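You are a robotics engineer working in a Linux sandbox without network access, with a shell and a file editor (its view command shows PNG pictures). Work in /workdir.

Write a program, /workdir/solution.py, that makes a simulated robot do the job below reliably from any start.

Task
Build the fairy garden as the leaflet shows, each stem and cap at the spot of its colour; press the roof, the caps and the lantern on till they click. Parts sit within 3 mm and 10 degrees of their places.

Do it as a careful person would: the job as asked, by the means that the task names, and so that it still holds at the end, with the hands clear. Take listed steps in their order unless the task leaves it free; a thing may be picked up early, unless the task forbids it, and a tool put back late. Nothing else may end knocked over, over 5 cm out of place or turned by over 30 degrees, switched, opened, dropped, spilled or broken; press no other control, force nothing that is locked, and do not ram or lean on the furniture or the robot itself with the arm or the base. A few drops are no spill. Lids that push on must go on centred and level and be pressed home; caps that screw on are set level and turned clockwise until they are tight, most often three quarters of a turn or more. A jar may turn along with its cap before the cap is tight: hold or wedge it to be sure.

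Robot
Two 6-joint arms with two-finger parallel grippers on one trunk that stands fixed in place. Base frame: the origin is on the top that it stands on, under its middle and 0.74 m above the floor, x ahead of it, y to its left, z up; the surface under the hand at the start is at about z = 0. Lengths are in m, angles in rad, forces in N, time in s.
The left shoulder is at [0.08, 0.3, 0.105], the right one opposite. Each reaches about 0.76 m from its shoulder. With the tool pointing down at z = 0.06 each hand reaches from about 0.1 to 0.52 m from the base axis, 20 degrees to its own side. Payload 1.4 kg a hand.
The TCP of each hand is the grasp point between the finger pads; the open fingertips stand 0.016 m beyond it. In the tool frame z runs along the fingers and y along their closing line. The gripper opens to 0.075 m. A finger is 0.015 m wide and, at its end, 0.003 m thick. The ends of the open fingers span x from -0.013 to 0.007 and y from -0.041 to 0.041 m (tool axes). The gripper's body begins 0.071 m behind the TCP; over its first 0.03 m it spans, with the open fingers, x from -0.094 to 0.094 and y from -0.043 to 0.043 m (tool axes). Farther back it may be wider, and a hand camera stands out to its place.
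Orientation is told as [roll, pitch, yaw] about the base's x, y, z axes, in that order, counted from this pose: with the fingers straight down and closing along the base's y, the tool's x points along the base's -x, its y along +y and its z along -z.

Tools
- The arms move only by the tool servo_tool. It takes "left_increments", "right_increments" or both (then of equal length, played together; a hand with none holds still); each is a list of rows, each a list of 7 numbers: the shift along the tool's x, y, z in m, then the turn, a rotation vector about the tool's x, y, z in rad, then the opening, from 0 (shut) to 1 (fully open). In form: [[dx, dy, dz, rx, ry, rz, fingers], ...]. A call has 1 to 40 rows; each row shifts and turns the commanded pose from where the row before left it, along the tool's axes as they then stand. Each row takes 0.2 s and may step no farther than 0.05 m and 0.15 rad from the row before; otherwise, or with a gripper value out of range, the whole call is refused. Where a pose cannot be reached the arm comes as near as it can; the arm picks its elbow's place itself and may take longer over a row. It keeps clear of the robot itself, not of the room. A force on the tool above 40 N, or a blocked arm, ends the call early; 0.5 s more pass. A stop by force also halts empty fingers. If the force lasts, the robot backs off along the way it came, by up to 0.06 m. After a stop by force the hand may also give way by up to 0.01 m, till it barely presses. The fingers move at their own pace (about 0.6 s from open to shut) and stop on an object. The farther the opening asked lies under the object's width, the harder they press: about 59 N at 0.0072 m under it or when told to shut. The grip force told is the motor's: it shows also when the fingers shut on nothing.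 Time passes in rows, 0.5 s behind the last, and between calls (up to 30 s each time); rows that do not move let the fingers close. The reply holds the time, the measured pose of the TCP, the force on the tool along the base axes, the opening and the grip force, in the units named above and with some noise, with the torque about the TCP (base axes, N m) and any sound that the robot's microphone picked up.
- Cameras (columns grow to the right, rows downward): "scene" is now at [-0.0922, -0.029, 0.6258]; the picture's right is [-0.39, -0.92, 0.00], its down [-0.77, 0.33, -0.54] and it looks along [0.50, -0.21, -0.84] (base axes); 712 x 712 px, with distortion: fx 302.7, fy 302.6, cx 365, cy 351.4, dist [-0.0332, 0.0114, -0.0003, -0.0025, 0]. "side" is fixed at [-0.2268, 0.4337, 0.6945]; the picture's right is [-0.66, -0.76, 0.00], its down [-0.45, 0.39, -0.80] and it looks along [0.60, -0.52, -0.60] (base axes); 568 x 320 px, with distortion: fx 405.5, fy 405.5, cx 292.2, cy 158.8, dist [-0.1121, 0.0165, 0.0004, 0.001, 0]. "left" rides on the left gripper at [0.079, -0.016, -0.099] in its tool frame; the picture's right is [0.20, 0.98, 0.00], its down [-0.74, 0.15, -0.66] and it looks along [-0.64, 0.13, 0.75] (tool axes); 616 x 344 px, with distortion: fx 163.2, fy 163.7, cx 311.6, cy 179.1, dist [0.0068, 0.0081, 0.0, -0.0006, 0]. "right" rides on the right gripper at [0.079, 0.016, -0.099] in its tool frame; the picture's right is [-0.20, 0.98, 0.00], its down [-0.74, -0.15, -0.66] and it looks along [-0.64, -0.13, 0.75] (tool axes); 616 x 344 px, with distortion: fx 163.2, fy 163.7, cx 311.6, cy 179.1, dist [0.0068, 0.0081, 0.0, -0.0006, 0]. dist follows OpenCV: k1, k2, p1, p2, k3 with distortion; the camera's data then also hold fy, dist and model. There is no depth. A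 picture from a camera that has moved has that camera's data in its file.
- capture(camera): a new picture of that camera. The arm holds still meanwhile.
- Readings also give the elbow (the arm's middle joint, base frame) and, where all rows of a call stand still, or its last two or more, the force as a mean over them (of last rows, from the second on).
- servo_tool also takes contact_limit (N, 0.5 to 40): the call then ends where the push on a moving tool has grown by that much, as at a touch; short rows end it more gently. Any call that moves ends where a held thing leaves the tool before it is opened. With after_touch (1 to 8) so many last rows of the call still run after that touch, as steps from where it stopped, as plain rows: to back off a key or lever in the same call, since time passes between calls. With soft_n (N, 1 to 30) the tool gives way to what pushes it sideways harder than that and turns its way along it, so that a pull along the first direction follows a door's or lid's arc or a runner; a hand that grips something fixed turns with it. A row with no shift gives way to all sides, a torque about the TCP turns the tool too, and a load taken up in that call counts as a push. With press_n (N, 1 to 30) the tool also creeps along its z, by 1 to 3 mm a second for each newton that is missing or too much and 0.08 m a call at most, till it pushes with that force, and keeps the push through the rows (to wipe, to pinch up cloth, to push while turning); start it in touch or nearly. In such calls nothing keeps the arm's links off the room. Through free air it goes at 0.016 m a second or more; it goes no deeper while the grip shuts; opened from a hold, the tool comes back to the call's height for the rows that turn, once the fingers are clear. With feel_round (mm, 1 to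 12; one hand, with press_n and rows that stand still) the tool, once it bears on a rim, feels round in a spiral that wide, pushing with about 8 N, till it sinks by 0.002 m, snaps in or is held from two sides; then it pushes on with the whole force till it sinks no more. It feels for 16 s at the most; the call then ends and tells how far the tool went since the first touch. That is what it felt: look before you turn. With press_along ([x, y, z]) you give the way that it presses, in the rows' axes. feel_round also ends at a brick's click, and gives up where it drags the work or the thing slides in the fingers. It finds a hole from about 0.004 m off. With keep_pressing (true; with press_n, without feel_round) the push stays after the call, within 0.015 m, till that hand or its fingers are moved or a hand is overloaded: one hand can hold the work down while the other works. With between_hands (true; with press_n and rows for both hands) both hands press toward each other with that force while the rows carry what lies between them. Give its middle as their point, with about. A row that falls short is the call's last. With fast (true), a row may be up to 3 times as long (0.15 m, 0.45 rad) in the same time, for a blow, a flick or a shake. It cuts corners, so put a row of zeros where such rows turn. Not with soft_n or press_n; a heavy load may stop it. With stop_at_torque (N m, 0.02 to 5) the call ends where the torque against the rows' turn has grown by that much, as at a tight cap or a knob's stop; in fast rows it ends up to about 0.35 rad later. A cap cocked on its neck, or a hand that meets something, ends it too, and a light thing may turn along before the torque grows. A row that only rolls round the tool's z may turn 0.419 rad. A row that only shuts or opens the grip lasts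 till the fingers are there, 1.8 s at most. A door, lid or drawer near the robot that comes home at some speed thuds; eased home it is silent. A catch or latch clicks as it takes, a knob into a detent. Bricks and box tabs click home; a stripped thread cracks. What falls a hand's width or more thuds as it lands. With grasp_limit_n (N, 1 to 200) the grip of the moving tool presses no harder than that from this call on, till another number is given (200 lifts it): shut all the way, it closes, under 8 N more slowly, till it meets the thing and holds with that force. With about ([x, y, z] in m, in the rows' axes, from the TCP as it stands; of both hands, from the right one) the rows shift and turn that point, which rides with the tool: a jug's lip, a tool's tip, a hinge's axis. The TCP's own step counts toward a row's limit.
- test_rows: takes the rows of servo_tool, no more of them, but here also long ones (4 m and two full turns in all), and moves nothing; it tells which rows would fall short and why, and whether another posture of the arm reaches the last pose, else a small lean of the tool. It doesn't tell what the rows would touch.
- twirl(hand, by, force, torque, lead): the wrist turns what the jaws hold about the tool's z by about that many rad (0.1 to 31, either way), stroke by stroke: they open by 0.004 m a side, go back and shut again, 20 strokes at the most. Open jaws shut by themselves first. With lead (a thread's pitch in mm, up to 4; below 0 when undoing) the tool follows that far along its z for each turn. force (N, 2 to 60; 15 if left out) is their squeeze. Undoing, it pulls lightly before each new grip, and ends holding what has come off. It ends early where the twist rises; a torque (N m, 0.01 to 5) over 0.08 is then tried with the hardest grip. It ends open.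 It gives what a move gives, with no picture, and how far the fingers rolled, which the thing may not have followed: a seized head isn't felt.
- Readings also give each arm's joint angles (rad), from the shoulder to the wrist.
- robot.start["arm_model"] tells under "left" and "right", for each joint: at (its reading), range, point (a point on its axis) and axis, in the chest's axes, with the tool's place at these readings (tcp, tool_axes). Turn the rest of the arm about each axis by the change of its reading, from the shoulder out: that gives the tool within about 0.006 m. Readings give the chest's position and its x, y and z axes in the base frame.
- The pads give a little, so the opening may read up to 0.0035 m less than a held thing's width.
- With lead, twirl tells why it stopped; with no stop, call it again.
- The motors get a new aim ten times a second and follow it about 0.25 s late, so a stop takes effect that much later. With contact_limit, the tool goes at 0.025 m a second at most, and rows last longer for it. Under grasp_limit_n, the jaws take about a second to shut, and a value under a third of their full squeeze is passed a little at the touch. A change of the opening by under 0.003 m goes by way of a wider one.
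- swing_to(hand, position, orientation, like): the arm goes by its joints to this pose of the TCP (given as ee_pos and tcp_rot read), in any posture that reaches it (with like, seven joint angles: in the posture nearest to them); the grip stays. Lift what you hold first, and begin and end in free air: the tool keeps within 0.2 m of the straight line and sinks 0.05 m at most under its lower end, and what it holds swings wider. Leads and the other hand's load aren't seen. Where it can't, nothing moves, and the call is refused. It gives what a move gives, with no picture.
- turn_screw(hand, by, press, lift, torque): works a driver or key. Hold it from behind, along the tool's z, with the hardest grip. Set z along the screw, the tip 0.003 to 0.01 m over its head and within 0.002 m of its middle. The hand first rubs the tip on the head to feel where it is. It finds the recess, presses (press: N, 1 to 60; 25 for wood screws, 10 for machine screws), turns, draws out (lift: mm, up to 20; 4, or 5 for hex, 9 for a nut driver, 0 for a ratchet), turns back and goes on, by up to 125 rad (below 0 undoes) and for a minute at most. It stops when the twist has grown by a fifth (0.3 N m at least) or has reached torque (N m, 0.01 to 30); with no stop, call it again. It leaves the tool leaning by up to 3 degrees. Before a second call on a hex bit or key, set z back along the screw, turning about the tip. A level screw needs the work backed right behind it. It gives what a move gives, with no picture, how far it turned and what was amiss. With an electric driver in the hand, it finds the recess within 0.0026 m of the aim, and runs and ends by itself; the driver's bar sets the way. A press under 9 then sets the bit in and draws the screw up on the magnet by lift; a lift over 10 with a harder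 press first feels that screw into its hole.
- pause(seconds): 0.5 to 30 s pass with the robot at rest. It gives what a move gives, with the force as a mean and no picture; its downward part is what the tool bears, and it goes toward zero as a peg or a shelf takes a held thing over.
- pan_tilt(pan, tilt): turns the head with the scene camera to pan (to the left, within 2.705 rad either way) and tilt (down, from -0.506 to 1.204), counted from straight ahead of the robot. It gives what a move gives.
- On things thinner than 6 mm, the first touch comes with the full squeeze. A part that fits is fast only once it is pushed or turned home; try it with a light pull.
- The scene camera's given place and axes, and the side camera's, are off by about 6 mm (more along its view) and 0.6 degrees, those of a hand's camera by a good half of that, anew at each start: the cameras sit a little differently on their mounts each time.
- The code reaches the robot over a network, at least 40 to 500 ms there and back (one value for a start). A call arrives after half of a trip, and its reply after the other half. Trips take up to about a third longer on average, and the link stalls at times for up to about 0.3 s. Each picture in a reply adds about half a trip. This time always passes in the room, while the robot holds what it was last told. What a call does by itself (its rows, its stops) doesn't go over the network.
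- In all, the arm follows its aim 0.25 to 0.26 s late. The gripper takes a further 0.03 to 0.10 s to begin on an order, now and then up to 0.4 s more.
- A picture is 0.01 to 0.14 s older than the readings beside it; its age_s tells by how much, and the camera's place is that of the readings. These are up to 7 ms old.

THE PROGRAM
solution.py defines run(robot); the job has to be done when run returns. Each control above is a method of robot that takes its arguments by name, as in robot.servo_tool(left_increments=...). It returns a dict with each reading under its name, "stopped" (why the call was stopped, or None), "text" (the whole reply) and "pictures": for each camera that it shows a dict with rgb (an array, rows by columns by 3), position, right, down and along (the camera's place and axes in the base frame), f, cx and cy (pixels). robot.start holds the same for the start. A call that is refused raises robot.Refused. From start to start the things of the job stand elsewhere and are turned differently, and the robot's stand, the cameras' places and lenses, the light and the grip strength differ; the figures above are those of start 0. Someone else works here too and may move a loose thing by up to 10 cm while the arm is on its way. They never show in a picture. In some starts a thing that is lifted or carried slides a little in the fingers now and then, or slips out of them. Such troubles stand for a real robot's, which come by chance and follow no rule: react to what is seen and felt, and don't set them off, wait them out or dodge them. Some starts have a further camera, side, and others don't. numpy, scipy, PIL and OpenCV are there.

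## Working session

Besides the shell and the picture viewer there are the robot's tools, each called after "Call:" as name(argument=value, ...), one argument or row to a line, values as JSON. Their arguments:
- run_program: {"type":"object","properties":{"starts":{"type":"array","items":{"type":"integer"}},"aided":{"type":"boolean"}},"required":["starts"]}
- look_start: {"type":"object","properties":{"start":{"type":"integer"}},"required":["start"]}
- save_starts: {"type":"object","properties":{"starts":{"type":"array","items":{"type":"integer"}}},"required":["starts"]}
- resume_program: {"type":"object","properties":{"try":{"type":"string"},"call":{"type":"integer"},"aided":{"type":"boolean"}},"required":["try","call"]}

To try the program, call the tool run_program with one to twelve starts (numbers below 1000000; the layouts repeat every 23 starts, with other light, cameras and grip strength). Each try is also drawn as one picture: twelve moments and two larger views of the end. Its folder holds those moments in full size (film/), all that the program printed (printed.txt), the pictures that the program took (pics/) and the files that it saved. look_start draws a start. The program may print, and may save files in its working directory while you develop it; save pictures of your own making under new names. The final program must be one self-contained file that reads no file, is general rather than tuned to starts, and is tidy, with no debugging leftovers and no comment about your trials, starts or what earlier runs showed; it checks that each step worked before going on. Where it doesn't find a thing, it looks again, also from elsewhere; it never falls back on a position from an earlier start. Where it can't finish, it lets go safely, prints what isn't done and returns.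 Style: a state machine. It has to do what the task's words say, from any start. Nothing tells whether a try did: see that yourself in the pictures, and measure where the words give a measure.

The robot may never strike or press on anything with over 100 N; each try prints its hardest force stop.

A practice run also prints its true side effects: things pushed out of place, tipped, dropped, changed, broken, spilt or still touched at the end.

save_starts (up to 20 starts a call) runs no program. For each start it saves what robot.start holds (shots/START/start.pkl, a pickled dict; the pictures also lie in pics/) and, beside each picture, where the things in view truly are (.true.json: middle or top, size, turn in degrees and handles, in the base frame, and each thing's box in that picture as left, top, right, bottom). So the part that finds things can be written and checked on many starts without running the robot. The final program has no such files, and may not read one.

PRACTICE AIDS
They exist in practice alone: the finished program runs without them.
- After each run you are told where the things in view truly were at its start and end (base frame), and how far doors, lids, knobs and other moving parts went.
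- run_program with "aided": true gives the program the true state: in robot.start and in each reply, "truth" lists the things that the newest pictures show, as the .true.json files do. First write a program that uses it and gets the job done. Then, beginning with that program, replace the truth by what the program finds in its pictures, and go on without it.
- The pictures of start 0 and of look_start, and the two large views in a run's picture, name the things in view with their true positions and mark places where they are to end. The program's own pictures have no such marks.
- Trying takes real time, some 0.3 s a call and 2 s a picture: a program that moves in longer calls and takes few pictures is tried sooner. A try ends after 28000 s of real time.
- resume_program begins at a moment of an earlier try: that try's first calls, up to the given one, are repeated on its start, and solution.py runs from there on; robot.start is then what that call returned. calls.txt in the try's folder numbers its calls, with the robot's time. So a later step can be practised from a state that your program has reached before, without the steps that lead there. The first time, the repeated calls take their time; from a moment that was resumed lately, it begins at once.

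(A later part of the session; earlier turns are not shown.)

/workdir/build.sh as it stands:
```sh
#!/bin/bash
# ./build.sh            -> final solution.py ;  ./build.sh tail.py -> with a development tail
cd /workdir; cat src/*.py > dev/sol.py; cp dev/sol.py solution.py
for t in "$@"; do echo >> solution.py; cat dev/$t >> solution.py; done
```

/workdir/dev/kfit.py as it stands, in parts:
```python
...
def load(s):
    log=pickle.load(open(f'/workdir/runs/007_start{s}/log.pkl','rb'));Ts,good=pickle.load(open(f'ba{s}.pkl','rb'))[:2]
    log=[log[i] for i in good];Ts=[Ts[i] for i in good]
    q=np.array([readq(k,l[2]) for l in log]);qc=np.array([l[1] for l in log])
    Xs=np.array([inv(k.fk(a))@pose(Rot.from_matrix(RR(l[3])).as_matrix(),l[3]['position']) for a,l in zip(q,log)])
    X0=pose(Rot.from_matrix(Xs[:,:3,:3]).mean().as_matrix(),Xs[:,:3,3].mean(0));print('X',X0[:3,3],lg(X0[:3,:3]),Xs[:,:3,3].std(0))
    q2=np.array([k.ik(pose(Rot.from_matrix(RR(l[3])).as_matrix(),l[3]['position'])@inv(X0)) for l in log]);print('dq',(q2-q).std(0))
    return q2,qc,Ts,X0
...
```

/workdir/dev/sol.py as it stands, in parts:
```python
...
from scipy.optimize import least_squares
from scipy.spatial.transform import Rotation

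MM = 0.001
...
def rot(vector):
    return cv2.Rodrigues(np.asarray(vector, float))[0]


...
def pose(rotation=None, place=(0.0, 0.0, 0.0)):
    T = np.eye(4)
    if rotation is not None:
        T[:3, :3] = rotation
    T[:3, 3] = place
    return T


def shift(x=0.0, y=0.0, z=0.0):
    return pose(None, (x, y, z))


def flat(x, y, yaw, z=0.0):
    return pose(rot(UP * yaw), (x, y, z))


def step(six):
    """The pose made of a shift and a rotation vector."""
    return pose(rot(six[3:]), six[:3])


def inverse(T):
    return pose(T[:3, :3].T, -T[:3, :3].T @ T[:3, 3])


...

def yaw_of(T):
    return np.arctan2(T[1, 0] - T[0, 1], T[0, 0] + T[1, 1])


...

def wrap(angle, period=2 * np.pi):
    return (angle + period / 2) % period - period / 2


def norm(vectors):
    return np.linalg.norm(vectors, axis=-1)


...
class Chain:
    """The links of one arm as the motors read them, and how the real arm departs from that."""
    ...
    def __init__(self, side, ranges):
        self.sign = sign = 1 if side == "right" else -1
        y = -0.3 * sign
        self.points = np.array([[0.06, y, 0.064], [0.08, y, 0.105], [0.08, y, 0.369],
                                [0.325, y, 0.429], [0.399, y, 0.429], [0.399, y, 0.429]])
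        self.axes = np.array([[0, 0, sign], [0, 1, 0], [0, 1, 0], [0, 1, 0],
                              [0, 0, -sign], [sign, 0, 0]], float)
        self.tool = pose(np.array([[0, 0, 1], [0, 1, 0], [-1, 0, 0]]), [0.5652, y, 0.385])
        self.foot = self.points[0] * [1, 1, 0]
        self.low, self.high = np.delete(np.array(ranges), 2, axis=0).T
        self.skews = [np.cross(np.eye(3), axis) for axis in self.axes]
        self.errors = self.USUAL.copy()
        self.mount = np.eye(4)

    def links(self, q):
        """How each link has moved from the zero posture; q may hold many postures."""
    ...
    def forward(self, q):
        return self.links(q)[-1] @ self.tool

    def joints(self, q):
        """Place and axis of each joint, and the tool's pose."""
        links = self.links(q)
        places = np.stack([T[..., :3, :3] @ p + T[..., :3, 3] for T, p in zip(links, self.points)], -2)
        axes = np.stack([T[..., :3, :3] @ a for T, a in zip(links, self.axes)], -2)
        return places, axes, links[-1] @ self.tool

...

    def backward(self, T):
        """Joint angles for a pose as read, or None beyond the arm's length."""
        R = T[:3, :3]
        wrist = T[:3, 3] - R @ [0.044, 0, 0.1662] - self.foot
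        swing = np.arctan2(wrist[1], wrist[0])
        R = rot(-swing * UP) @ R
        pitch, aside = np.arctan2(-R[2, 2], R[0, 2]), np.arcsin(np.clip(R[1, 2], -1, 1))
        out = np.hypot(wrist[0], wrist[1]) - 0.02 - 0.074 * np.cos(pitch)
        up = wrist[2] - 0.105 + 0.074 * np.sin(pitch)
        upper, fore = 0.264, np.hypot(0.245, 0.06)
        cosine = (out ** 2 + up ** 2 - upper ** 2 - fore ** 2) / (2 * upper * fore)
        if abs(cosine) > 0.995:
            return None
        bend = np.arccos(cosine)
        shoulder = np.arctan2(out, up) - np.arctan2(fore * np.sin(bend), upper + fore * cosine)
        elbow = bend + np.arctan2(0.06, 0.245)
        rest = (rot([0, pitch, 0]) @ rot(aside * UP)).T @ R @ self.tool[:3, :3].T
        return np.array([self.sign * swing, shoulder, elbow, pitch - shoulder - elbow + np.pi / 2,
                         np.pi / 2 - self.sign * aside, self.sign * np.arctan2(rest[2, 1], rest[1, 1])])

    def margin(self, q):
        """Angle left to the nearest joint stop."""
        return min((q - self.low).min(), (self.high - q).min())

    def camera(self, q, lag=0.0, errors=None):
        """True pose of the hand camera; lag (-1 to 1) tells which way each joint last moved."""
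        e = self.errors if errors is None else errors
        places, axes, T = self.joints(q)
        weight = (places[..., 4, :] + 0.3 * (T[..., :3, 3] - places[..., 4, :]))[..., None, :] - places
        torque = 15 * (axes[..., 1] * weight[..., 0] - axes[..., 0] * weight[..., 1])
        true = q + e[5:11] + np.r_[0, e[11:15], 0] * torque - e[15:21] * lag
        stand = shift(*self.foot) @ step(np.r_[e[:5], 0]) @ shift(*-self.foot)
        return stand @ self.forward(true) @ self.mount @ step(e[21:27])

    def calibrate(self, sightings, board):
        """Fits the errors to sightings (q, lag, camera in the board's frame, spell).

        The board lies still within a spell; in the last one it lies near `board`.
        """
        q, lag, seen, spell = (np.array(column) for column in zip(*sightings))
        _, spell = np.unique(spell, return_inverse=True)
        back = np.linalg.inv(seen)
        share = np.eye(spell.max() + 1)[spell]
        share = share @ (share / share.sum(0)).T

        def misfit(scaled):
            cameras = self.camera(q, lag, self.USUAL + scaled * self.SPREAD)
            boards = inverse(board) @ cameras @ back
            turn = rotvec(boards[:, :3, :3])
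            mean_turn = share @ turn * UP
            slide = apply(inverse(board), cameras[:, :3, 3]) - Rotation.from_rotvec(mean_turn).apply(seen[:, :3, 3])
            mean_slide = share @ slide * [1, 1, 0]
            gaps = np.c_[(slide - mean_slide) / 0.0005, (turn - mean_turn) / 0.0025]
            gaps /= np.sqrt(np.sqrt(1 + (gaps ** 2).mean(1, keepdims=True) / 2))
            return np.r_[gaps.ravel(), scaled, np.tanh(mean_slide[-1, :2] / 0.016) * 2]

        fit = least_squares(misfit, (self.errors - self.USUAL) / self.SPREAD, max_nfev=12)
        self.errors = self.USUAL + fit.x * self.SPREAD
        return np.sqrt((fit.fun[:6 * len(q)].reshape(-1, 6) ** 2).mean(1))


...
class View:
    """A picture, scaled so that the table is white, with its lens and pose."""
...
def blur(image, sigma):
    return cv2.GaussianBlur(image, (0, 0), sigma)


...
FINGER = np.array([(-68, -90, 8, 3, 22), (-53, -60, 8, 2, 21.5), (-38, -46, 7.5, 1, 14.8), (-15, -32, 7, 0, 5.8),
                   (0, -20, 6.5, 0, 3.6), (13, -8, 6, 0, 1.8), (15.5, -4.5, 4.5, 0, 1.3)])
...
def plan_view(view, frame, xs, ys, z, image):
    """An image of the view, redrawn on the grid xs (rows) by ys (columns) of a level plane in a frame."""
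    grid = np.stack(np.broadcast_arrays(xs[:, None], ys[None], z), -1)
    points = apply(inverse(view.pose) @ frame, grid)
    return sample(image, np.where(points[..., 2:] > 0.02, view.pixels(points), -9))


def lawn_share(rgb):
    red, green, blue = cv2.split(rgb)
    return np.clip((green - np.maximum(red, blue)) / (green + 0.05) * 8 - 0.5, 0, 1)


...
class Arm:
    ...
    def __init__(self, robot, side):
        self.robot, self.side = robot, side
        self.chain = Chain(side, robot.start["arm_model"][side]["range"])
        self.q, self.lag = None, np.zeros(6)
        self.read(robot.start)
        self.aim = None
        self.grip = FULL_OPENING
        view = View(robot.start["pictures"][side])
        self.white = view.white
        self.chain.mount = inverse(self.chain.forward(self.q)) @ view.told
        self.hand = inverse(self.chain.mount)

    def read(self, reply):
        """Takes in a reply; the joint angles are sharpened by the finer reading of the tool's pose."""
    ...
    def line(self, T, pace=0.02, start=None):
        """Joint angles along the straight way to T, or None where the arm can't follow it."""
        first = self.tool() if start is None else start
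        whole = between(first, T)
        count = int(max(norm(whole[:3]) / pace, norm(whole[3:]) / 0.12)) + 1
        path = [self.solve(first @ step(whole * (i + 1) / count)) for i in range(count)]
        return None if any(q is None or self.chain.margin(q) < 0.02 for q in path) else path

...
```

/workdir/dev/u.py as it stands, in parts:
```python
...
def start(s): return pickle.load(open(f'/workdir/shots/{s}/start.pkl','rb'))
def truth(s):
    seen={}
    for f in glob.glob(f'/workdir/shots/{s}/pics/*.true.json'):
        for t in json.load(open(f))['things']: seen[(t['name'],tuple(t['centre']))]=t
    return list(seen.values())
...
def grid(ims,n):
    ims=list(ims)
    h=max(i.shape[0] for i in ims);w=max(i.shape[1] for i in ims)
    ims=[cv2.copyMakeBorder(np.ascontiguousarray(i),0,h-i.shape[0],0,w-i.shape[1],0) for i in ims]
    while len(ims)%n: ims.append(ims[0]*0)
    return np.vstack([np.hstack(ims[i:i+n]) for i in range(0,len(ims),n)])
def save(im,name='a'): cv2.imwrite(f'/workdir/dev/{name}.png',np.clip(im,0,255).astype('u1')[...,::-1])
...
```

View /workdir/start0/pics/000_scene.png

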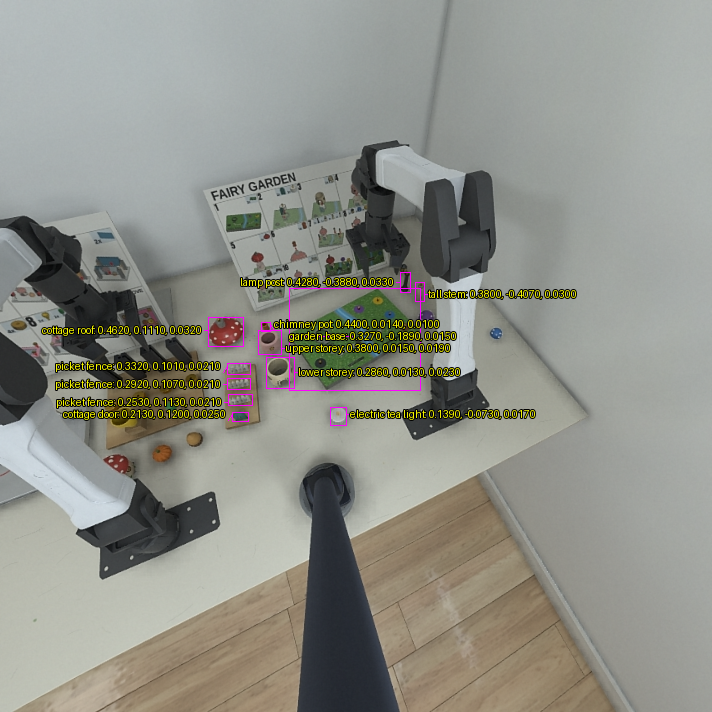

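View /workdir/dev/m0.png

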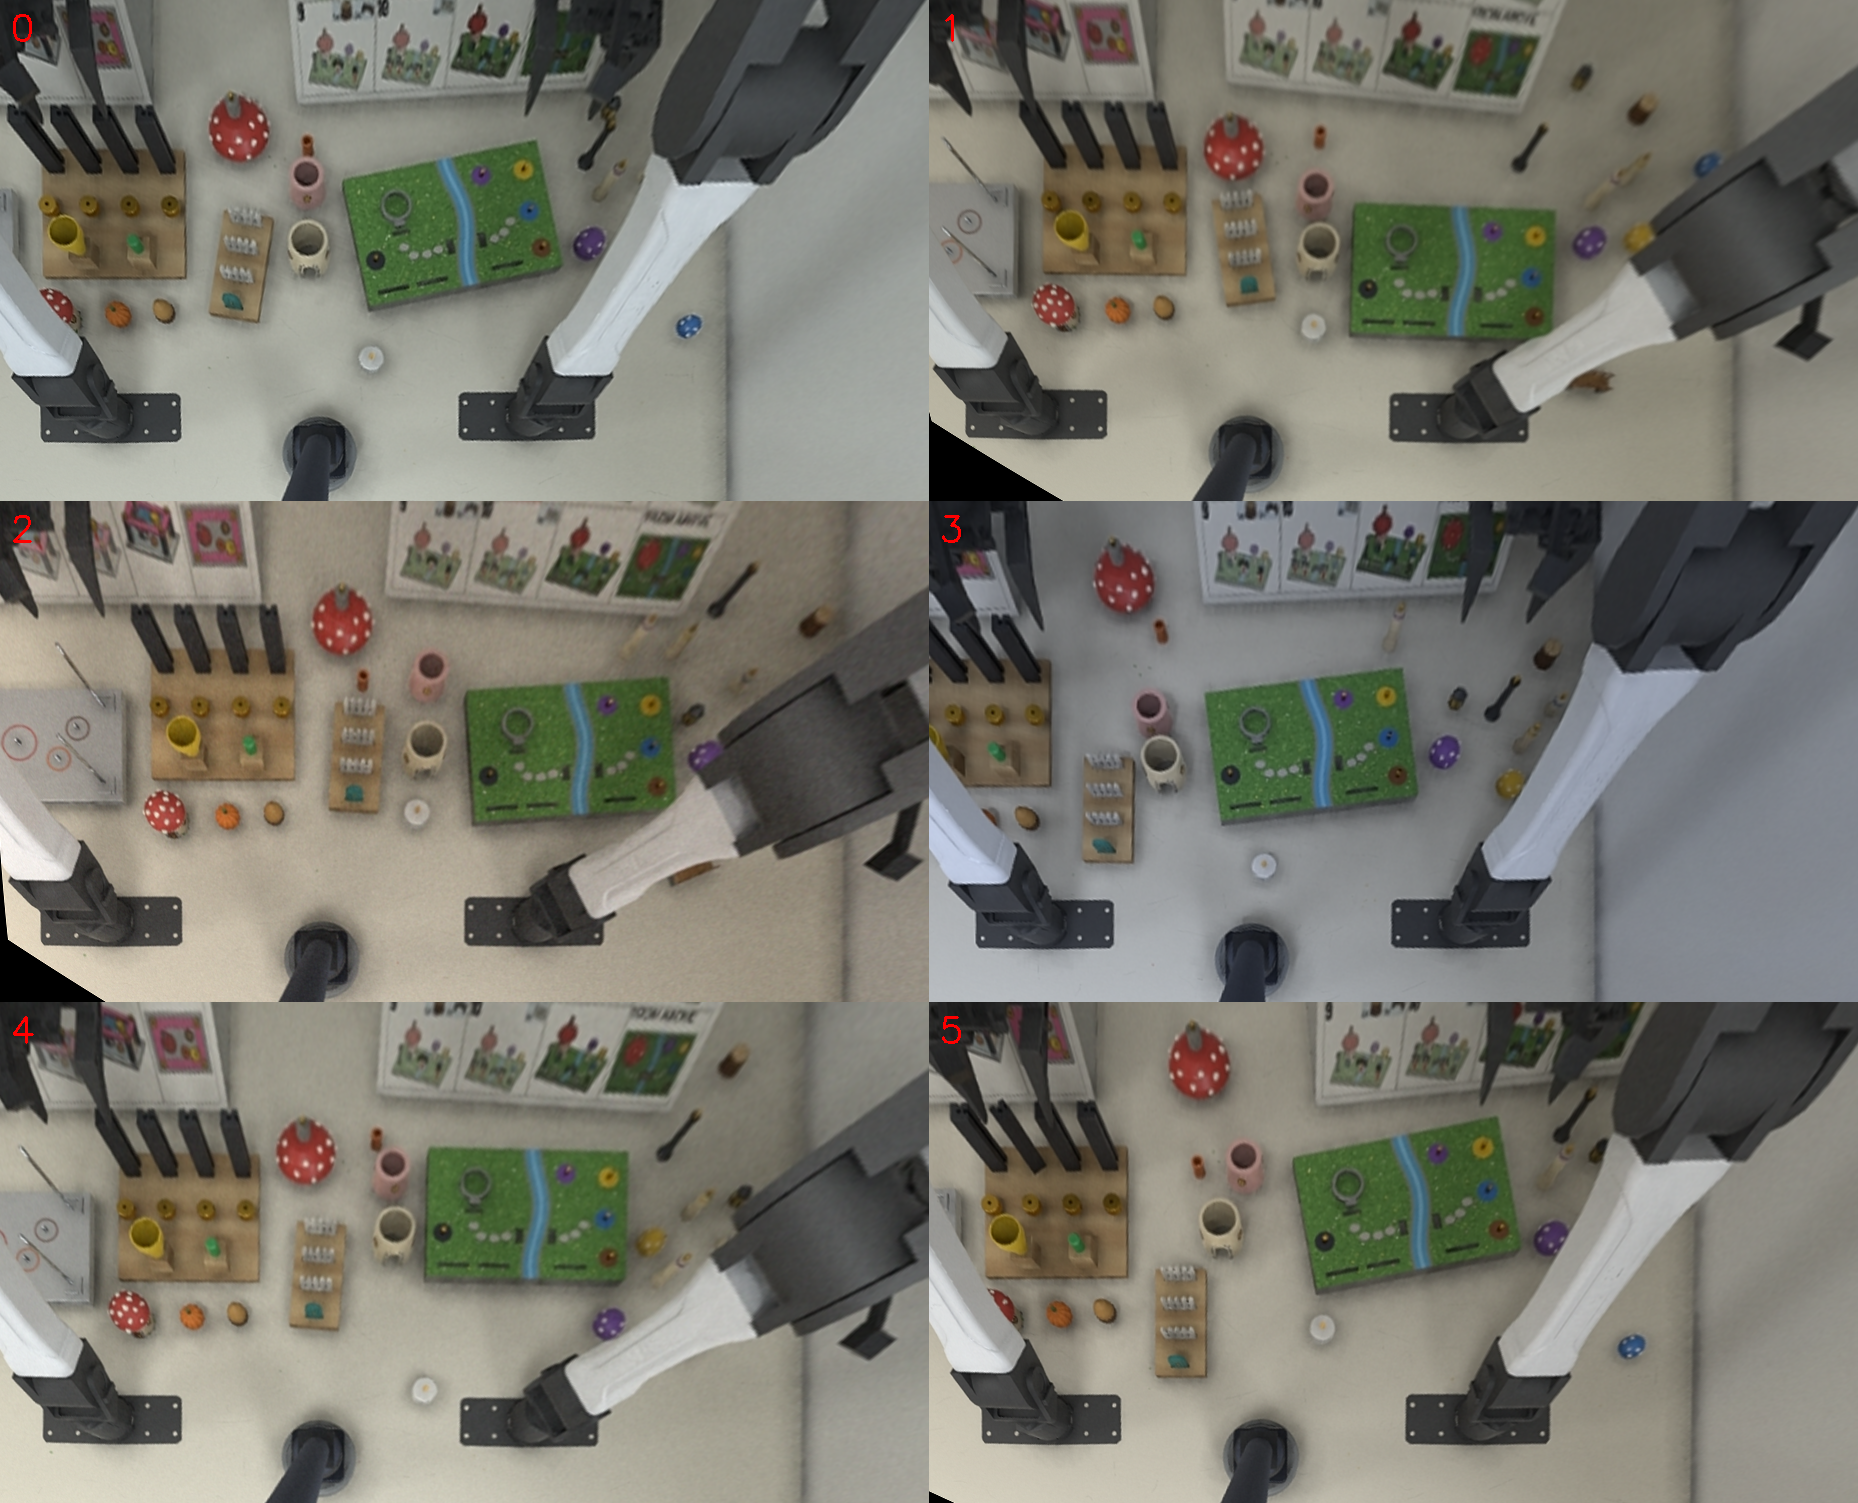

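```bash
cd /workdir/dev && export OMP_NUM_THREADS=1 OPENBLAS_NUM_THREADS=1 && cat > an11.py <<'E'
from u import *
from sol import *
import re,collections
D=pickle.load(open('../runs/011_start9/log.pkl','rb'))+pickle.load(open('../runs/011_start13/log.pkl','rb'))
c=collections.Counter(re.sub(r'[-\d.]+','#',t)[:400] for q,t in D)
for k,v in c.most_common(25): print(v,k)
print(len(c))
for q,t in D[:12]: print(q,t[:500])
E
python an11.py
```

```text
418 every row is in reach
70 right hand would fall short: row #, # (row #: the arm would meet the robot's body; short by # m and # rad; no clear posture reaches the last pose from here)
60 right hand would fall short: row # (row #: the arm would meet the robot's body; short by # m and # rad; no clear posture reaches the last pose from here; it does with the tool turned by [#, #, #] rad about the base axes)
43 right hand would fall short: row # (row #: the arm would meet the robot's body; short by # m and # rad; no clear posture reaches the last pose from here)
39 right hand would fall short: row #, #, # (row #: the arm would meet the robot's body; short by # m and # rad; no clear posture reaches the last pose from here)
21 right hand would fall short: row #, # (row #: the arm would meet the robot's body; short by # m and # rad; no clear posture reaches the last pose from here; it does with the tool turned by [#, #, #] rad about the base axes)
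6 right hand would fall short: row #, #, #, # (row #: the arm would meet the robot's body; short by # m and # rad; no clear posture reaches the last pose from here)
3 right hand would fall short: row #, #, # (row #: the arm would meet the robot's body; short by # m and # rad; no clear posture reaches the last pose from here; it does with the tool turned by [#, #, #] rad about the base axes)
8
[ 1.289  -0.7247  2.7188  0.734   1.401  -0.3677] right hand would fall short: row 4, 5, 6 (row 4: the arm would meet the robot's body; short by 0.013 m and 0.087 rad; no clear posture reaches the last pose from here; it does with the tool turned by [-0.401, 0.279, 0.157] rad about the base axes)
[-0.9226  0.1865  2.1814  1.1098  1.6623 -0.256 ] every row is in reach
[0.9484 0.4985 1.6408 1.2039 1.2467 1.0001] every row is in reach
[ 1.1145 -0.1218  1.9147  1.038   1.7457  0.4968] every row is in reach
[-1.097   0.1064  2.0245  1.3645  1.6907 -0.3133] every row is in reach
[-0.1368  0.3244  1.9494  1.4673  1.227   0.4582] every row is in reach
[ 1.5389 -0.9379  2.3202  1.3185  1.5653 -0.0116] right hand would fall short: row 6 (row 6: the arm would meet the robot's body; short by 0.014 m and 0.122 rad; no clear posture reaches the last pose from here; it does with the tool turned by [0.0, -0.244, -0.105] rad about the base axes)
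[0.2859 0.0415 2.1969 1.1635 1.4709 0.3583] every row is in reach
[-1.296  -0.9029  2.632   1.1994  1.6393  0.3064] right hand would fall short: row 5, 6 (row 5: the arm would meet the robot's body; short by 0.006 m and 0.035 rad; no clear posture reaches the last pose from here)
[ 1.1295 -0.7996  2.6251  1.1326  1.1205 -1.1677] right hand would fall short: row 5, 6 (row 5: the arm would meet the robot's body; short by 0.006 m and 0.052 rad; no clear posture reaches the last pose from here)
[-1.1762 -0.3165  2.4933  1.0475  1.797   1.9251] every row is in reach
[-0.4366  0.1219  1.9977  1.3534  1.7033 -0.3664] every row is in reach
```

```bash
cd /workdir/dev && export OMP_NUM_THREADS=1 OPENBLAS_NUM_THREADS=1 && cat > an11.py <<'E'
from u import *
from sol import *
import re,collections
D=pickle.load(open('../runs/011_start9/log.pkl','rb'))+pickle.load(open('../runs/011_start13/log.pkl','rb'))
ch=Chain('right',start(9)['arm_model']['right']['range']);print(ch.low,ch.high)
Q=np.array([q for q,t in D]);bad=np.array(['short' in t for q,t in D])
def hand(op,sign=1):
    P=[]
    for z in (14,7,0,-8,-16,-25,-35,-45,-58):
        b,f,i,o=(np.interp(z,FINGER[:,0],c) for c in FINGER[:,1:].T);r=(o-i)/2
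        P+=[(x,s*(op/2+i+r),z,r) for x in np.linspace(b+r,f-r,int((f-b)/(8+r))+2) for s in(-1,1)]
    n1=len(P)
    P+=[(x,y,-81,10) for x in(-84,-63,-42,-21,0) for y in(-33,-11,11,33)]+[(-44,0,-110,33),(-44,0,-145,33)]
    n2=len(P)
    c=np.array([86,17,-108]);P+=[(*(c+a*np.array([-.2,.98,0])+b*np.array([.74,.15,.66])),15) for a in(-10,10) for b in(-10,10)]
    return np.array(P)*MM,n1,n2
H,n1,n2=hand(45);print(len(H))
T=ch.forward(Q);W=np.einsum('nij,kj->nki',T[:,:3,:3],H[:,:3])+T[:,None,:3,3]
post=np.hypot(W[...,0],W[...,1])-H[:,3]
rb=np.hypot(W[...,0]-.06,W[...,1]+.3)
near=post.min(1)<.12
from scipy.optimize import differential_evolution
def cyl(r,z,R,top): 
    a=r-R;b=z-top;return np.hypot(np.maximum(a,0),np.maximum(b,0))+np.minimum(np.maximum(a,b),0)
L=ch.links(Q)
def inlink(i): 
    Ti=np.linalg.inv(L[i]);return np.einsum('nij,nkj->nki',Ti[:,:3,:3],W)+Ti[:,None,:3,3]
U=inlink(1);ua=np.sqrt((U[...,0]-.08)**2+(U[...,1]+.3)**2+(U[...,2]-np.clip(U[...,2],.105,.369))**2)-H[:,3]
def rep(name,f,m):
    o=np.argsort(f[m]);b=bad[m][o];err=np.cumsum(~b)+(b.sum()-np.cumsum(b));i=err.argmin();print(name,m.sum(),b.sum(),'err',err[i],'at',f[m][o][i],'max bad',f[m][bad[m]].max(),'min good',f[m][~bad[m]].min())
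rep('post',post.min(1),near&(ua.min(1)>.09))
for nm,s in(('fing',slice(0,n1)),('body',slice(n1,n2)),('cam',slice(n2,None))): rep('post '+nm,post[:,s].min(1),near&(ua.min(1)>.09))
rep('ua',ua.min(1),~near)
base=cyl(rb,W[...,2],.04,.07)-H[:,3];rep('base',base.min(1),~near)
rep('both',np.minimum(base.min(1),ua.min(1)-.04),~near)
pl=np.sqrt(np.maximum(abs(W[...,0]-.06)-.036,0)**2+np.maximum(abs(W[...,1]+.3)-.1,0)**2+np.maximum(W[...,2]-.02,0)**2)-H[:,3]
F=np.c_[post.min(1),ua.min(1),base.min(1),pl.min(1),(cyl(post+H[:,3],W[...,2],.05,.02)-H[:,3]).min(1)]
def cost(p):
    d=(F-p).min(1);return np.log1p(np.exp(np.clip(np.where(bad,d,-d)/.003,-30,6))).sum()
r=differential_evolution(cost,[(-.02,.12)]*5,seed=0);print(r.x,r.fun);d=(F-r.x).min(1);rep('all',d,bad|True)
for i in np.flatnonzero(np.where(bad,d,-d)>.004): print(bad[i],d[i].round(3),(F[i]-r.x).round(3),T[i,:3,3].round(3),Q[i].round(2))
E
python an11.py
```

```text
[-2.5831 -1.5359  0.0349 -1.5359  0.0349 -2.0595] [3.0194 2.0595 3.0543 1.5359 3.1067 2.0595]
110
post 233 50 err 33 at 0.03516634369308363 max bad 0.11334385437000737 min good -0.010405279992129124
post fing 233 50 err 23 at 0.053692468575677485 max bad 0.12974851178201696 min good 0.01605873715877798
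post body 233 50 err 21 at 0.04278362952855743 max bad 0.1338119489503019 min good -0.008044686278550268
post cam 233 50 err 51 at -0.010405279992129124 max bad 0.19100483404906732 min good -0.010405279992129124
ua 398 174 err 41 at 0.05968241448431126 max bad 0.09914136923613188 min good 0.020123327714661007
base 398 174 err 28 at 0.04819902193857269 max bad 0.07726277379742236 min good 0.018774540905921382
both 398 174 err 41 at 0.01968241448431126 max bad 0.059141369236131884 min good -0.019876672285338993
[-0.002   0.0267  0.0423  0.0235  0.0373] 180.28174823245473
all 660 242 err 54 at -0.008462015371556643 max bad 0.039954990683031245 min good -0.023509090876378914
False -0.006 [ 0.046  0.219  0.226  0.193 -0.006] [0.096 0.05  0.02 ] [1.61 0.44 1.72 1.12 2.11 1.84]
False -0.016 [ 0.116 -0.002 -0.016  0.021  0.076] [ 0.063 -0.221  0.08 ] [ 1.38 -0.16  2.31  1.41  1.53  0.1 ]
True 0.04 [0.045 0.132 0.244 0.222 0.04 ] [0.09  0.107 0.02 ] [1.46 0.91 0.95 1.4  1.54 0.25]
False -0.005 [ 0.07   0.092  0.121  0.095 -0.005] [ 0.095 -0.064  0.02 ] [1.35 0.52 1.76 1.28 1.5  0.16]
True 0.011 [0.018 0.151 0.117 0.092 0.011] [ 0.111 -0.062  0.045] [ 1.67 -0.02  2.22  0.98  1.77 -1.38]
False -0.007 [ 0.048  0.218  0.207  0.168 -0.007] [0.147 0.022 0.02 ] [1.43 0.32 1.87 0.99 2.07 1.67]
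True 0.014 [0.224 0.041 0.014 0.057 0.16 ] [ 0.211 -0.248  0.045] [ 0.66 -0.53  2.55  1.11  1.63 -1.89]
False -0.005 [ 0.272 -0.005  0.038  0.071  0.233] [ 0.061 -0.404  0.13 ] [-1.54 -0.91  2.32  1.3   1.59  0.05]
True 0.01 [0.326 0.026 0.01  0.021 0.252] [ 0.07 -0.42  0.08] [-1.94 -0.71  2.47  1.33  1.   -1.47]
False -0.016 [ 0.365  0.025 -0.016  0.021  0.281] [ 0.048 -0.47   0.02 ] [-1.58 -0.55  2.64  0.69  1.74  0.42]
False -0.007 [ 0.295 -0.007 -0.006  0.038  0.227] [ 0.154 -0.3    0.08 ] [ 0.26 -0.18  2.29  1.38  1.66 -0.23]
True 0.023 [0.08  0.033 0.023 0.047 0.065] [ 0.085 -0.124  0.08 ] [ 0.93 -0.66  2.53  1.14  1.28  1.99]
True 0.036 [0.115 0.155 0.269 0.243 0.036] [0.128 0.1   0.02 ] [ 1.59  0.89  1.06  1.4   1.83 -0.86]
True 0.007 [0.036 0.226 0.221 0.189 0.007] [0.113 0.059 0.02 ] [ 1.52  0.38  1.79  0.99  1.51 -1.84]
True 0.012 [0.273 0.012 0.029 0.096 0.228] [ 0.198 -0.357  0.13 ] [ 0.51 -1.01  2.51  1.44  2.08 -1.96]
False -0.006 [-0.006  0.181  0.167  0.163  0.057] [0.043 0.032 0.13 ] [ 1.71 -0.03  1.86  0.88  1.89  0.61]
False -0.008 [ 0.034  0.158  0.166  0.154 -0.008] [0.078 0.056 0.045] [1.51 0.43 1.61 1.   1.58 0.1 ]
False -0.007 [ 0.337  0.007  0.026 -0.007  0.275] [ 0.077 -0.422  0.045] [-1.52 -0.31  2.42  1.09  1.56  0.2 ]
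False -0.02 [ 0.313  0.021 -0.02   0.029  0.239] [ 0.233 -0.27   0.045] [-0.04 -0.65  2.61  0.79  1.17 -0.76]
True 0.006 [0.419 0.072 0.033 0.006 0.337] [ 0.042 -0.46   0.02 ] [-1.11 -0.18  2.53  0.95  1.87 -1.09]
False -0.005 [ 0.234  0.01  -0.005  0.057  0.167] [ 0.199 -0.245  0.02 ] [ 0.32 -0.29  2.49  0.89  1.58  0.22]
False -0.024 [ 0.254  0.004 -0.024 -0.001  0.199] [ 0.137 -0.292  0.02 ] [-0.21 -0.13  2.52  1.11  1.49  0.22]
False -0.017 [ 0.04   0.176  0.155  0.132 -0.017] [ 0.08  -0.003  0.045] [1.42 0.11 2.02 1.06 1.67 2.01]
True 0.007 [0.028 0.205 0.206 0.175 0.007] [0.116 0.023 0.045] [ 1.54  0.32  1.78  1.05  1.6  -1.19]
True 0.012 [0.012 0.232 0.239 0.212 0.031] [0.068 0.101 0.08 ] [ 1.78  0.33  1.71  0.98  1.89 -1.91]
False -0.004 [-0.004  0.173  0.217  0.194  0.06 ] [0.073 0.019 0.13 ] [1.36 0.37 1.4  1.48 1.44 0.87]
True 0.026 [0.368 0.04  0.026 0.037 0.302] [ 0.074 -0.461  0.08 ] [-1.91 -0.62  2.47  1.23  1.41  1.91]
True 0.014 [0.014 0.201 0.195 0.176 0.023] [0.045 0.076 0.08 ] [1.63 0.27 1.68 0.88 1.75 0.52]
True 0.005 [0.412 0.061 0.025 0.005 0.329] [ 0.061 -0.461  0.02 ] [-1.38 -0.41  2.56  1.    1.49 -1.75]
False -0.008 [-0.008  0.134  0.244  0.245  0.063] [0.047 0.07  0.13 ] [1.56 0.55 1.1  1.48 1.58 0.46]
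False -0.008 [-0.008  0.18   0.19   0.17   0.057] [ 0.061 -0.007  0.13 ] [1.35 0.25 1.58 1.43 1.4  0.97]
True 0.022 [0.182 0.022 0.025 0.088 0.14 ] [ 0.193 -0.198  0.13 ] [ 1.59 -0.77  2.52  1.35  2.22 -1.64]
True 0.013 [0.03  0.159 0.145 0.119 0.013] [ 0.064 -0.04   0.08 ] [1.64 0.04 1.95 1.3  1.94 1.96]
False -0.015 [ 0.169 -0.005 -0.015  0.021  0.098] [ 0.099 -0.234  0.08 ] [1.03 0.09 2.25 1.47 1.57 0.  ]
True 0.022 [0.065 0.154 0.293 0.266 0.022] [0.05  0.115 0.02 ] [1.46 0.98 0.88 1.49 1.4  0.7 ]
True 0.007 [0.029 0.115 0.086 0.086 0.007] [ 0.053 -0.047  0.08 ] [ 1.72 -0.3   2.28  0.77  1.91  0.68]
True 0.028 [0.339 0.03  0.028 0.091 0.278] [ 0.235 -0.3    0.13 ] [-0.89 -0.71  2.51  1.3   0.91  1.64]
True 0.011 [0.024 0.236 0.207 0.174 0.011] [0.159 0.058 0.045] [1.4  0.22 1.93 0.65 1.99 0.84]
True 0.005 [0.013 0.232 0.21  0.175 0.005] [0.156 0.043 0.045] [1.44 0.19 1.97 0.69 2.08 1.01]
```

```bash
cd /workdir/dev && export OMP_NUM_THREADS=1 OPENBLAS_NUM_THREADS=1 && cat > an11b.py <<'E'
exec(open('an11.py').read().split('H,n1,n2=hand(45)')[0])
from scipy.optimize import differential_evolution
T=ch.forward(Q);L=ch.links(Q)
def cyl(r,z,R,top): 
    a=r-R;b=z-top;return np.hypot(np.maximum(a,0),np.maximum(b,0))+np.minimum(np.maximum(a,b),0)
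def box(p,h):
    d=abs(p)-h;return norm(np.maximum(d,0))+np.minimum(d.max(-1),0)
for op in(45,75):
  H,n1,n2=hand(op)
  W=np.einsum('nij,kj->nki',T[:,:3,:3],H[:,:3])+T[:,None,:3,3]
  def inlink(i): 
    Ti=np.linalg.inv(L[i]);return np.einsum('nij,nkj->nki',Ti[:,:3,:3],W)+Ti[:,None,:3,3]
  U=inlink(1);ua=np.sqrt((U[...,0]-.08)**2+(U[...,1]+.3)**2+(U[...,2]-np.clip(U[...,2],.105,.369))**2)
  U0=inlink(0)
  G=[np.hypot(W[...,0],W[...,1]),norm(W),ua,box(W-[.06,-.3,0],np.array([.036,.036,.06])),box(W-[.06,-.3,0],np.array([.036,.1,.0])),box(W-[.06,.3,0],np.array([.036,.1,.0])),box(U0-[.08,-.3,.105],np.array([0,.02,0]))]
  F=np.stack([(g-H[:,3])[:,s].min(1) for s in(slice(0,n1),slice(n1,n2),slice(n2,None)) for g in G],1)
  def cost(p):
    d=(F-p).min(1);return np.log1p(np.exp(np.clip(np.where(bad,d,-d)/.003,-30,6))).sum()
  r=differential_evolution(cost,[(-.04,.12)]*F.shape[1],seed=0,maxiter=300,popsize=8);print(op,r.fun);print(r.x.reshape(3,-1).round(3));d=(F-r.x).min(1);print((np.where(bad,d,-d)>0).sum(),np.bincount((F-r.x).argmin(1)[bad],minlength=21).reshape(3,-1))
for i in np.flatnonzero(np.where(bad,d,-d)>.006): print(bad[i],d[i].round(3),(F[i]-r.x).argmin(),T[i,:3,3].round(3),Q[i].round(2))
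E
python an11b.py
```

```text
[-2.5831 -1.5359  0.0349 -1.5359  0.0349 -2.0595] [3.0194 2.0595 3.0543 1.5359 3.1067 2.0595]
45 81.96638173886326
[[-0.005  0.076  0.023 -0.036  0.034  0.014  0.052]
 [ 0.035  0.084  0.057  0.036 -0.031  0.083  0.063]
 [-0.032  0.072  0.019  0.007  0.046  0.069  0.028]]
29 [[ 0 18  0  0 31  0 30]
 [23  4  3  6  0  4 92]
 [ 0  2 12  3  0  0 14]]
75 82.17947938186195
[[-0.005  0.068  0.038  0.021  0.027  0.013  0.043]
 [ 0.035  0.084  0.065  0.029  0.046  0.083  0.025]
 [-0.034  0.072  0.02   0.007  0.022  0.011  0.028]]
26 [[ 0 18  0 17 19  0 27]
 [24  3 86  2  2  4  0]
 [ 0  2 18  3  0  0 17]]
True 0.007 4 [ 0.1   -0.158  0.045] [ 1.35 -0.48  2.49  1.01  1.42 -0.89]
False -0.024 7 [ 0.095 -0.006  0.08 ] [ 1.54  0.1   1.89  1.16  1.47 -1.59]
False -0.043 7 [0.043 0.032 0.13 ] [ 1.71 -0.03  1.86  0.88  1.89  0.61]
False -0.04 7 [ 0.094 -0.011  0.13 ] [ 1.59  0.14  1.66  1.35  1.57 -1.1 ]
False -0.009 4 [ 0.137 -0.292  0.02 ] [-0.21 -0.13  2.52  1.11  1.49  0.22]
False -0.006 4 [ 0.101 -0.457  0.02 ] [-1.35 -0.32  2.5   1.07  1.29 -1.95]
False -0.008 4 [ 0.109 -0.451  0.02 ] [-0.86  0.12  2.29  1.07  1.8  -0.57]
True 0.007 4 [ 0.076 -0.18   0.045] [ 1.53  0.1   2.23  1.26  1.61 -0.09]
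True 0.012 7 [0.045 0.076 0.08 ] [1.63 0.27 1.68 0.88 1.75 0.52]
False -0.02 7 [ 0.141 -0.026  0.13 ] [ 1.74 -0.02  2.02  1.16  2.13 -1.53]
False -0.017 7 [0.049 0.016 0.13 ] [1.57 0.22 1.54 1.27 1.62 0.49]
```

```bash
cd /workdir/dev && export OMP_NUM_THREADS=1 OPENBLAS_NUM_THREADS=1 && cat > leaf.py <<'E'
from u import *
from sol import *
from scipy.optimize import minimize
log=pickle.load(open('orb19.pkl','rb'))
V=[]
for e in [e for e in log if e['tag']=='cal']+[e for e in log if e['tag']=='orbit pot']:
    v=View(e['pic']);v.pose=e['cam'];V.append(v)
V.append(View(start(19)['pictures']['scene']))
def frame(p): return flat(p[0],p[1],p[2])@pose(rot([0,-p[3],0]))
xs=np.arange(.33,-.03,-.0012);ys=np.arange(.24,-.24,-.0012)
def ims(p,k=1): return [plan_view(v,frame(p),xs[::k],ys[::k],0,v.rgb) for v in V]
def cost(p):
    I=np.array([blur(lawn_share(i),1.5) for i in ims(p,2)[:-1]]);W=np.array([cv2.erode(np.float32((i.max(2)>.6)|(lawn_share(i)>.1)),np.ones((2,2))) for i in ims(p,2)[:-1]]);W[:,-20:]=0
    m=(I*W).sum(0)/(W.sum(0)+1e-6);return (W*(I-m)**2).sum()/(W*I**2).sum()
p=[.53,-.29,0,1.134];r=minimize(cost,p,method='Nelder-Mead',options=dict(maxfev=150,initial_simplex=np.r_[[p],p+np.diag([.01,1e-5,.05,.05])]));print(r.x,r.fun)
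I=ims(r.x);save(grid([I[i]*200 for i in(0,1,3,5,10,15)],3))
print([ (t['name'],t.get('turn',t.keys())) for t in truth(0)][:3]);print(truth(0)[0])
E
python leaf.py; grep -A3 -E "^(electric|tall|lantern|tree|lamp|cottage roof|chimney)" tab.txt | cut -c1-120; grep -v '^ ' tab.txt | tail -n +24
```

```text
[ 0.5035 -0.2899  0.0418  1.0527] 0.03603699058294296
[('garden base', dict_keys(['name', 'centre', 'size', 'yaw', 'tilt', 'foot_top_z'])), ('electric tea light', dict_keys(['name', 'centre', 'size', 'yaw', 'tilt', 'foot_top_z'])), ('lower storey', dict_keys(['name', 'centre', 'size', 'yaw', 'tilt', 'foot_top_z']))]
{'name': 'garden base', 'centre': [0.327, -0.189, 0.015], 'size': [0.28, 0.18, 0.03], 'yaw': -78.0, 'tilt': 0, 'foot_top_z': [0.0, 0.03]}
electric tea light
    (0, (0.139, -0.073, 0.017), -102.0, [0.034, 0.034, 0.033], {})
    (1, (0.182, -0.09, 0.017), -99.0, [0.034, 0.034, 0.033], {})
    (2, (0.208, -0.131, 0.017), -113.0, [0.034, 0.034, 0.033], {})
--
chimney pot
    (0, (0.44, 0.014, 0.01), -62.0, [0.017, 0.017, 0.02], {})
    (1, (0.45, -0.098, 0.01), -93.0, [0.017, 0.017, 0.02], {})
    (2, (0.392, -0.056, 0.01), -92.0, [0.017, 0.017, 0.02], {})
--
tall stem
    (0, (0.38, -0.407, 0.03), -107.0, [0.022, 0.022, 0.059], {})
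    (1, (0.37, -0.489, 0.03), -127.0, [0.022, 0.022, 0.059], {})
    (2, (0.44, -0.43, 0.03), -64.0, [0.022, 0.022, 0.059], {})
--
lamp post
    (0, (0.428, -0.388, 0.033), -85.0, [0.023, 0.023, 0.065], {})
    (1, (0.423, -0.384, 0.033), -59.0, [0.023, 0.023, 0.065], {})
    (2, (0.501, -0.558, 0.033), -114.0, [0.023, 0.023, 0.065], {})
--
tree stump
    (0, (0.489, -0.52, 0.01), -89.0, [0.03, 0.029, 0.02], {})
    (1, (0.497, -0.555, 0.01), -98.0, [0.03, 0.029, 0.02], {})
    (2, (0.477, -0.692, 0.01), -127.0, [0.03, 0.029, 0.02], {})
--
cottage roof
    (0, (0.462, 0.111, 0.032), -76.0, [0.086, 0.082, 0.064], {})
    (1, (0.431, 0.023, 0.032), -96.0, [0.086, 0.082, 0.064], {})
    (2, (0.471, -0.027, 0.032), -89.0, [0.086, 0.082, 0.064], {})
garden base
electric tea light
lower storey
upper storey
chimney pot
cottage door
picket fence
tall stem
medium stem
short stem
lamp post
tree stump
little bridge
cottage roof
toadstool cap
```

View /workdir/dev/a.png

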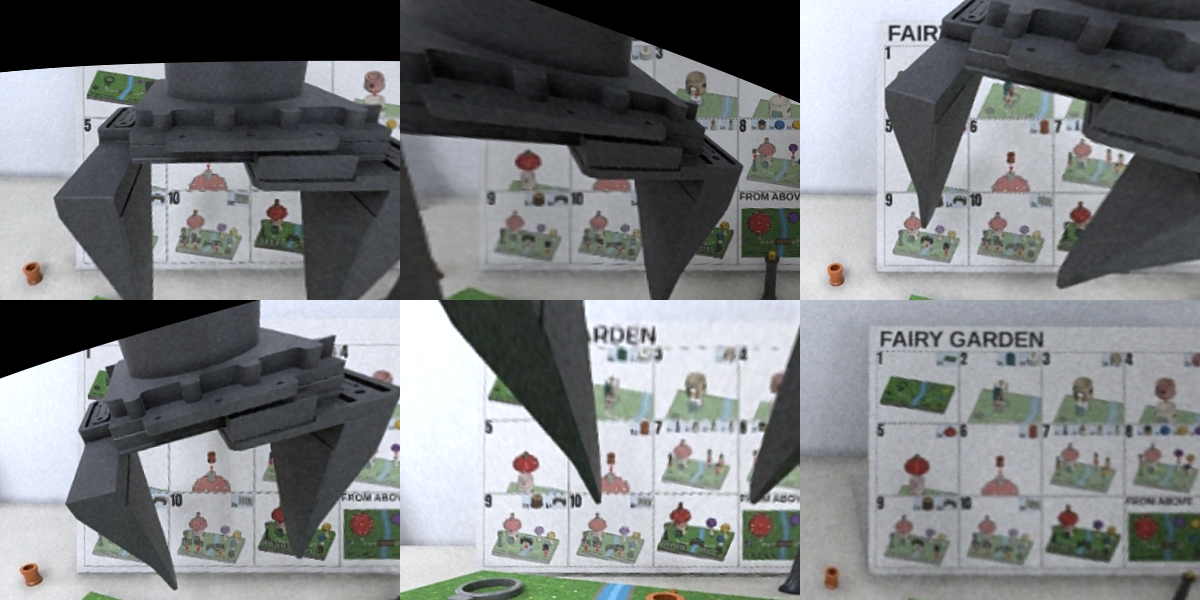

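```bash
cd /workdir/dev && export OMP_NUM_THREADS=1 OPENBLAS_NUM_THREADS=1 && cat > leaf2.py <<'E'
exec(open('leaf.py').read().split('def cost')[0])
P=start(19)['pictures']
V=[V[i] for i in(0,1,3,10,15)]+[View(P['side'])]
def cost(p):
    II=ims(p,2);I=np.array([blur(lawn_share(i),1.5) for i in II]);W=np.array([cv2.morphologyEx(np.float32((i.max(2)>.6)|(lawn_share(i)>.1)),cv2.MORPH_CLOSE,np.ones((5,5))) for i in II]);W[:,-20:]=0
    m=(I*W).sum(0)/(W.sum(0)+1e-6);return (W*(I-m)**2).sum()/(W*I**2).sum()
p=[.505,-.345,0.03,1.134];r=minimize(cost,p,method='Nelder-Mead',options=dict(maxfev=200,initial_simplex=np.r_[[p],p+np.diag([.01,1e-5,.05,.05])]));print(r.x,r.fun)
I=ims(r.x);im=cv2.resize(I[4]*220,None,fx=2.4,fy=2.4,interpolation=cv2.INTER_CUBIC)
for k in range(-240,240,40): cv2.line(im,(480+2*k,0),(480+2*k,12),(255,0,0));cv2.putText(im,str(-k),(470+2*k,24),0,.4,(255,0,0))
for k in range(0,330,40): cv2.line(im,(0,660-2*k),(12,660-2*k),(255,0,0));cv2.putText(im,str(k),(14,664-2*k),0,.4,(255,0,0))
save(im)
E
python leaf2.py
```

```text
[ 0.5162 -0.345   0.0549  1.0654] 0.18904736638069153
```

View /workdir/dev/a.png

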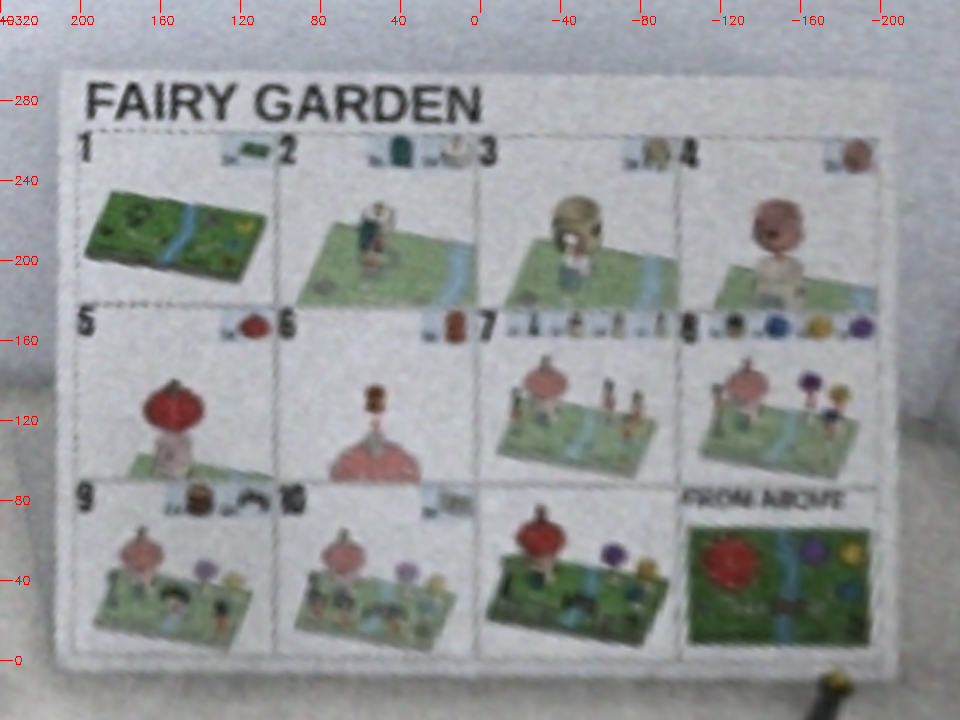

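```bash
cd /workdir && python - <<'E'
import re
p='src/00_head.py';s=open(p).read()
s=s.replace('''def inverse(T):
    return pose(T[:3, :3].T, -T[:3, :3].T @ T[:3, 3])
''','''def inverse(T):
    return np.linalg.inv(T)
''')
s=s.replace('''def yaw_of(T):''','''def carry(poses, points):
    """The same points as each of many poses puts them."""
    return points @ np.swapaxes(poses[..., :3, :3], -1, -2) + poses[..., None, :3, 3]


def yaw_of(T):''')
s=s.replace('''def wrap(angle''','''def levelled(T, z=0.0):
    return flat(T[0, 3], T[1, 3], yaw_of(T), z)


def wrap(angle''')
s=s.replace('from scipy.spatial.transform','from scipy.sparse.csgraph import dijkstra\nfrom scipy.spatial.transform')
open(p,'w').write(s)
p='src/20_chain.py';s=open(p).read()
a=s.index('    def backward');b=s.index('    def calibrate')
s=s[:a]+'''    def backward(self, T):
        """Joint angles for poses as read; NaN beyond the arm's length."""
        R = T[..., :3, :3]
        x, y, z = np.moveaxis(T[..., :3, 3] - R @ [0.044, 0, 0.1662] - self.foot, -1, 0)
        swing = np.arctan2(y, x)
        cos, sin = np.cos(swing)[..., None], np.sin(swing)[..., None]
        ahead, across = cos * R[..., 0, :] + sin * R[..., 1, :], cos * R[..., 1, :] - sin * R[..., 0, :]
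        pitch, aside = np.arctan2(-R[..., 2, 2], ahead[..., 2]), np.arcsin(np.clip(across[..., 2], -1, 1))
        out, up = np.hypot(x, y) - 0.02 - 0.074 * np.cos(pitch), z - 0.105 + 0.074 * np.sin(pitch)
        upper, fore = 0.264, np.hypot(0.245, 0.06)
        cosine = (out ** 2 + up ** 2 - upper ** 2 - fore ** 2) / (2 * upper * fore)
        bend = np.arccos(np.where(abs(cosine) < 0.98, cosine, np.nan))
        shoulder = np.arctan2(out, up) - np.arctan2(fore * np.sin(bend), upper + fore * cosine)
        elbow = bend + np.arctan2(0.06, 0.245)
        return np.stack([self.sign * swing, shoulder, elbow, pitch - shoulder - elbow + np.pi / 2,
                         np.pi / 2 - self.sign * aside, self.sign * np.arctan2(across[..., 0], across[..., 1])], -1)

    def margin(self, q):
        """Angle left to the nearest joint stop."""
        return np.nan_to_num(np.minimum(q - self.low, self.high - q).min(-1), nan=-1.0)

    def real(self, q, lag=0.0, errors=None):
        """True pose of the arm's stand and true joint angles; lag (-1 to 1) tells which way each joint last moved."""
        e = self.errors if errors is None else errors
        places, axes, T = self.joints(q)
        weight = (places[..., 4, :] + 0.3 * (T[..., :3, 3] - places[..., 4, :]))[..., None, :] - places
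        torque = 15 * (axes[..., 1] * weight[..., 0] - axes[..., 0] * weight[..., 1])
        stand = self.frame @ shift(*self.foot) @ step(np.r_[e[:5], 0]) @ shift(*-self.foot)
        return stand, q + e[5:11] + np.r_[0, e[11:15], 0] * torque - e[15:21] * lag

    def camera(self, q, lag=0.0, errors=None):
        """True pose of the hand camera."""
        stand, true = self.real(q, lag, errors)
        return stand @ self.forward(true) @ self.mount @ step((self.errors if errors is None else errors)[21:])

'''+s[b:]
s=s.replace("        self.mount = np.eye(4)\n","        self.mount, self.frame = np.eye(4), np.eye(4)\n")
open(p,'w').write(s)
E
./build.sh; cd dev; cat > t1.py <<'E'
from u import *
from sol import *
for side in('right','left'):
    ch=Chain(side,start(9)['arm_model'][side]['range']);print(ch.low,ch.high)
    q=np.random.default_rng(0).uniform([-1.5,-.3,.8,0,.8,-2],[1.5,1,2,1.4,2.4,2],(1000,6))
    T=ch.forward(q);print(np.nanpercentile(abs(ch.backward(T)-q).max(1),[50,99]),ch.backward(T[0]),q[0], ch.margin(q[0]))
E
python t1.py
```

```text
[-2.5831 -1.5359  0.0349 -1.5359  0.0349 -2.0595] [3.0194 2.0595 3.0543 1.5359 3.1067 2.0595]
[0. 0.] [0.4109 0.0507 0.8492 0.0231 2.1012 1.651 ] [0.4109 0.0507 0.8492 0.0231 2.1012 1.651 ] 0.40846769088911294
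[-2.5831 -1.5359  0.0349 -1.5359  0.0349 -2.0595] [3.0194 2.0595 3.0543 1.5359 3.1067 2.0595]
[0. 0.] [0.4109 0.0507 0.8492 0.0231 2.1012 1.651 ] [0.4109 0.0507 0.8492 0.0231 2.1012 1.651 ] 0.40846769088911294
```

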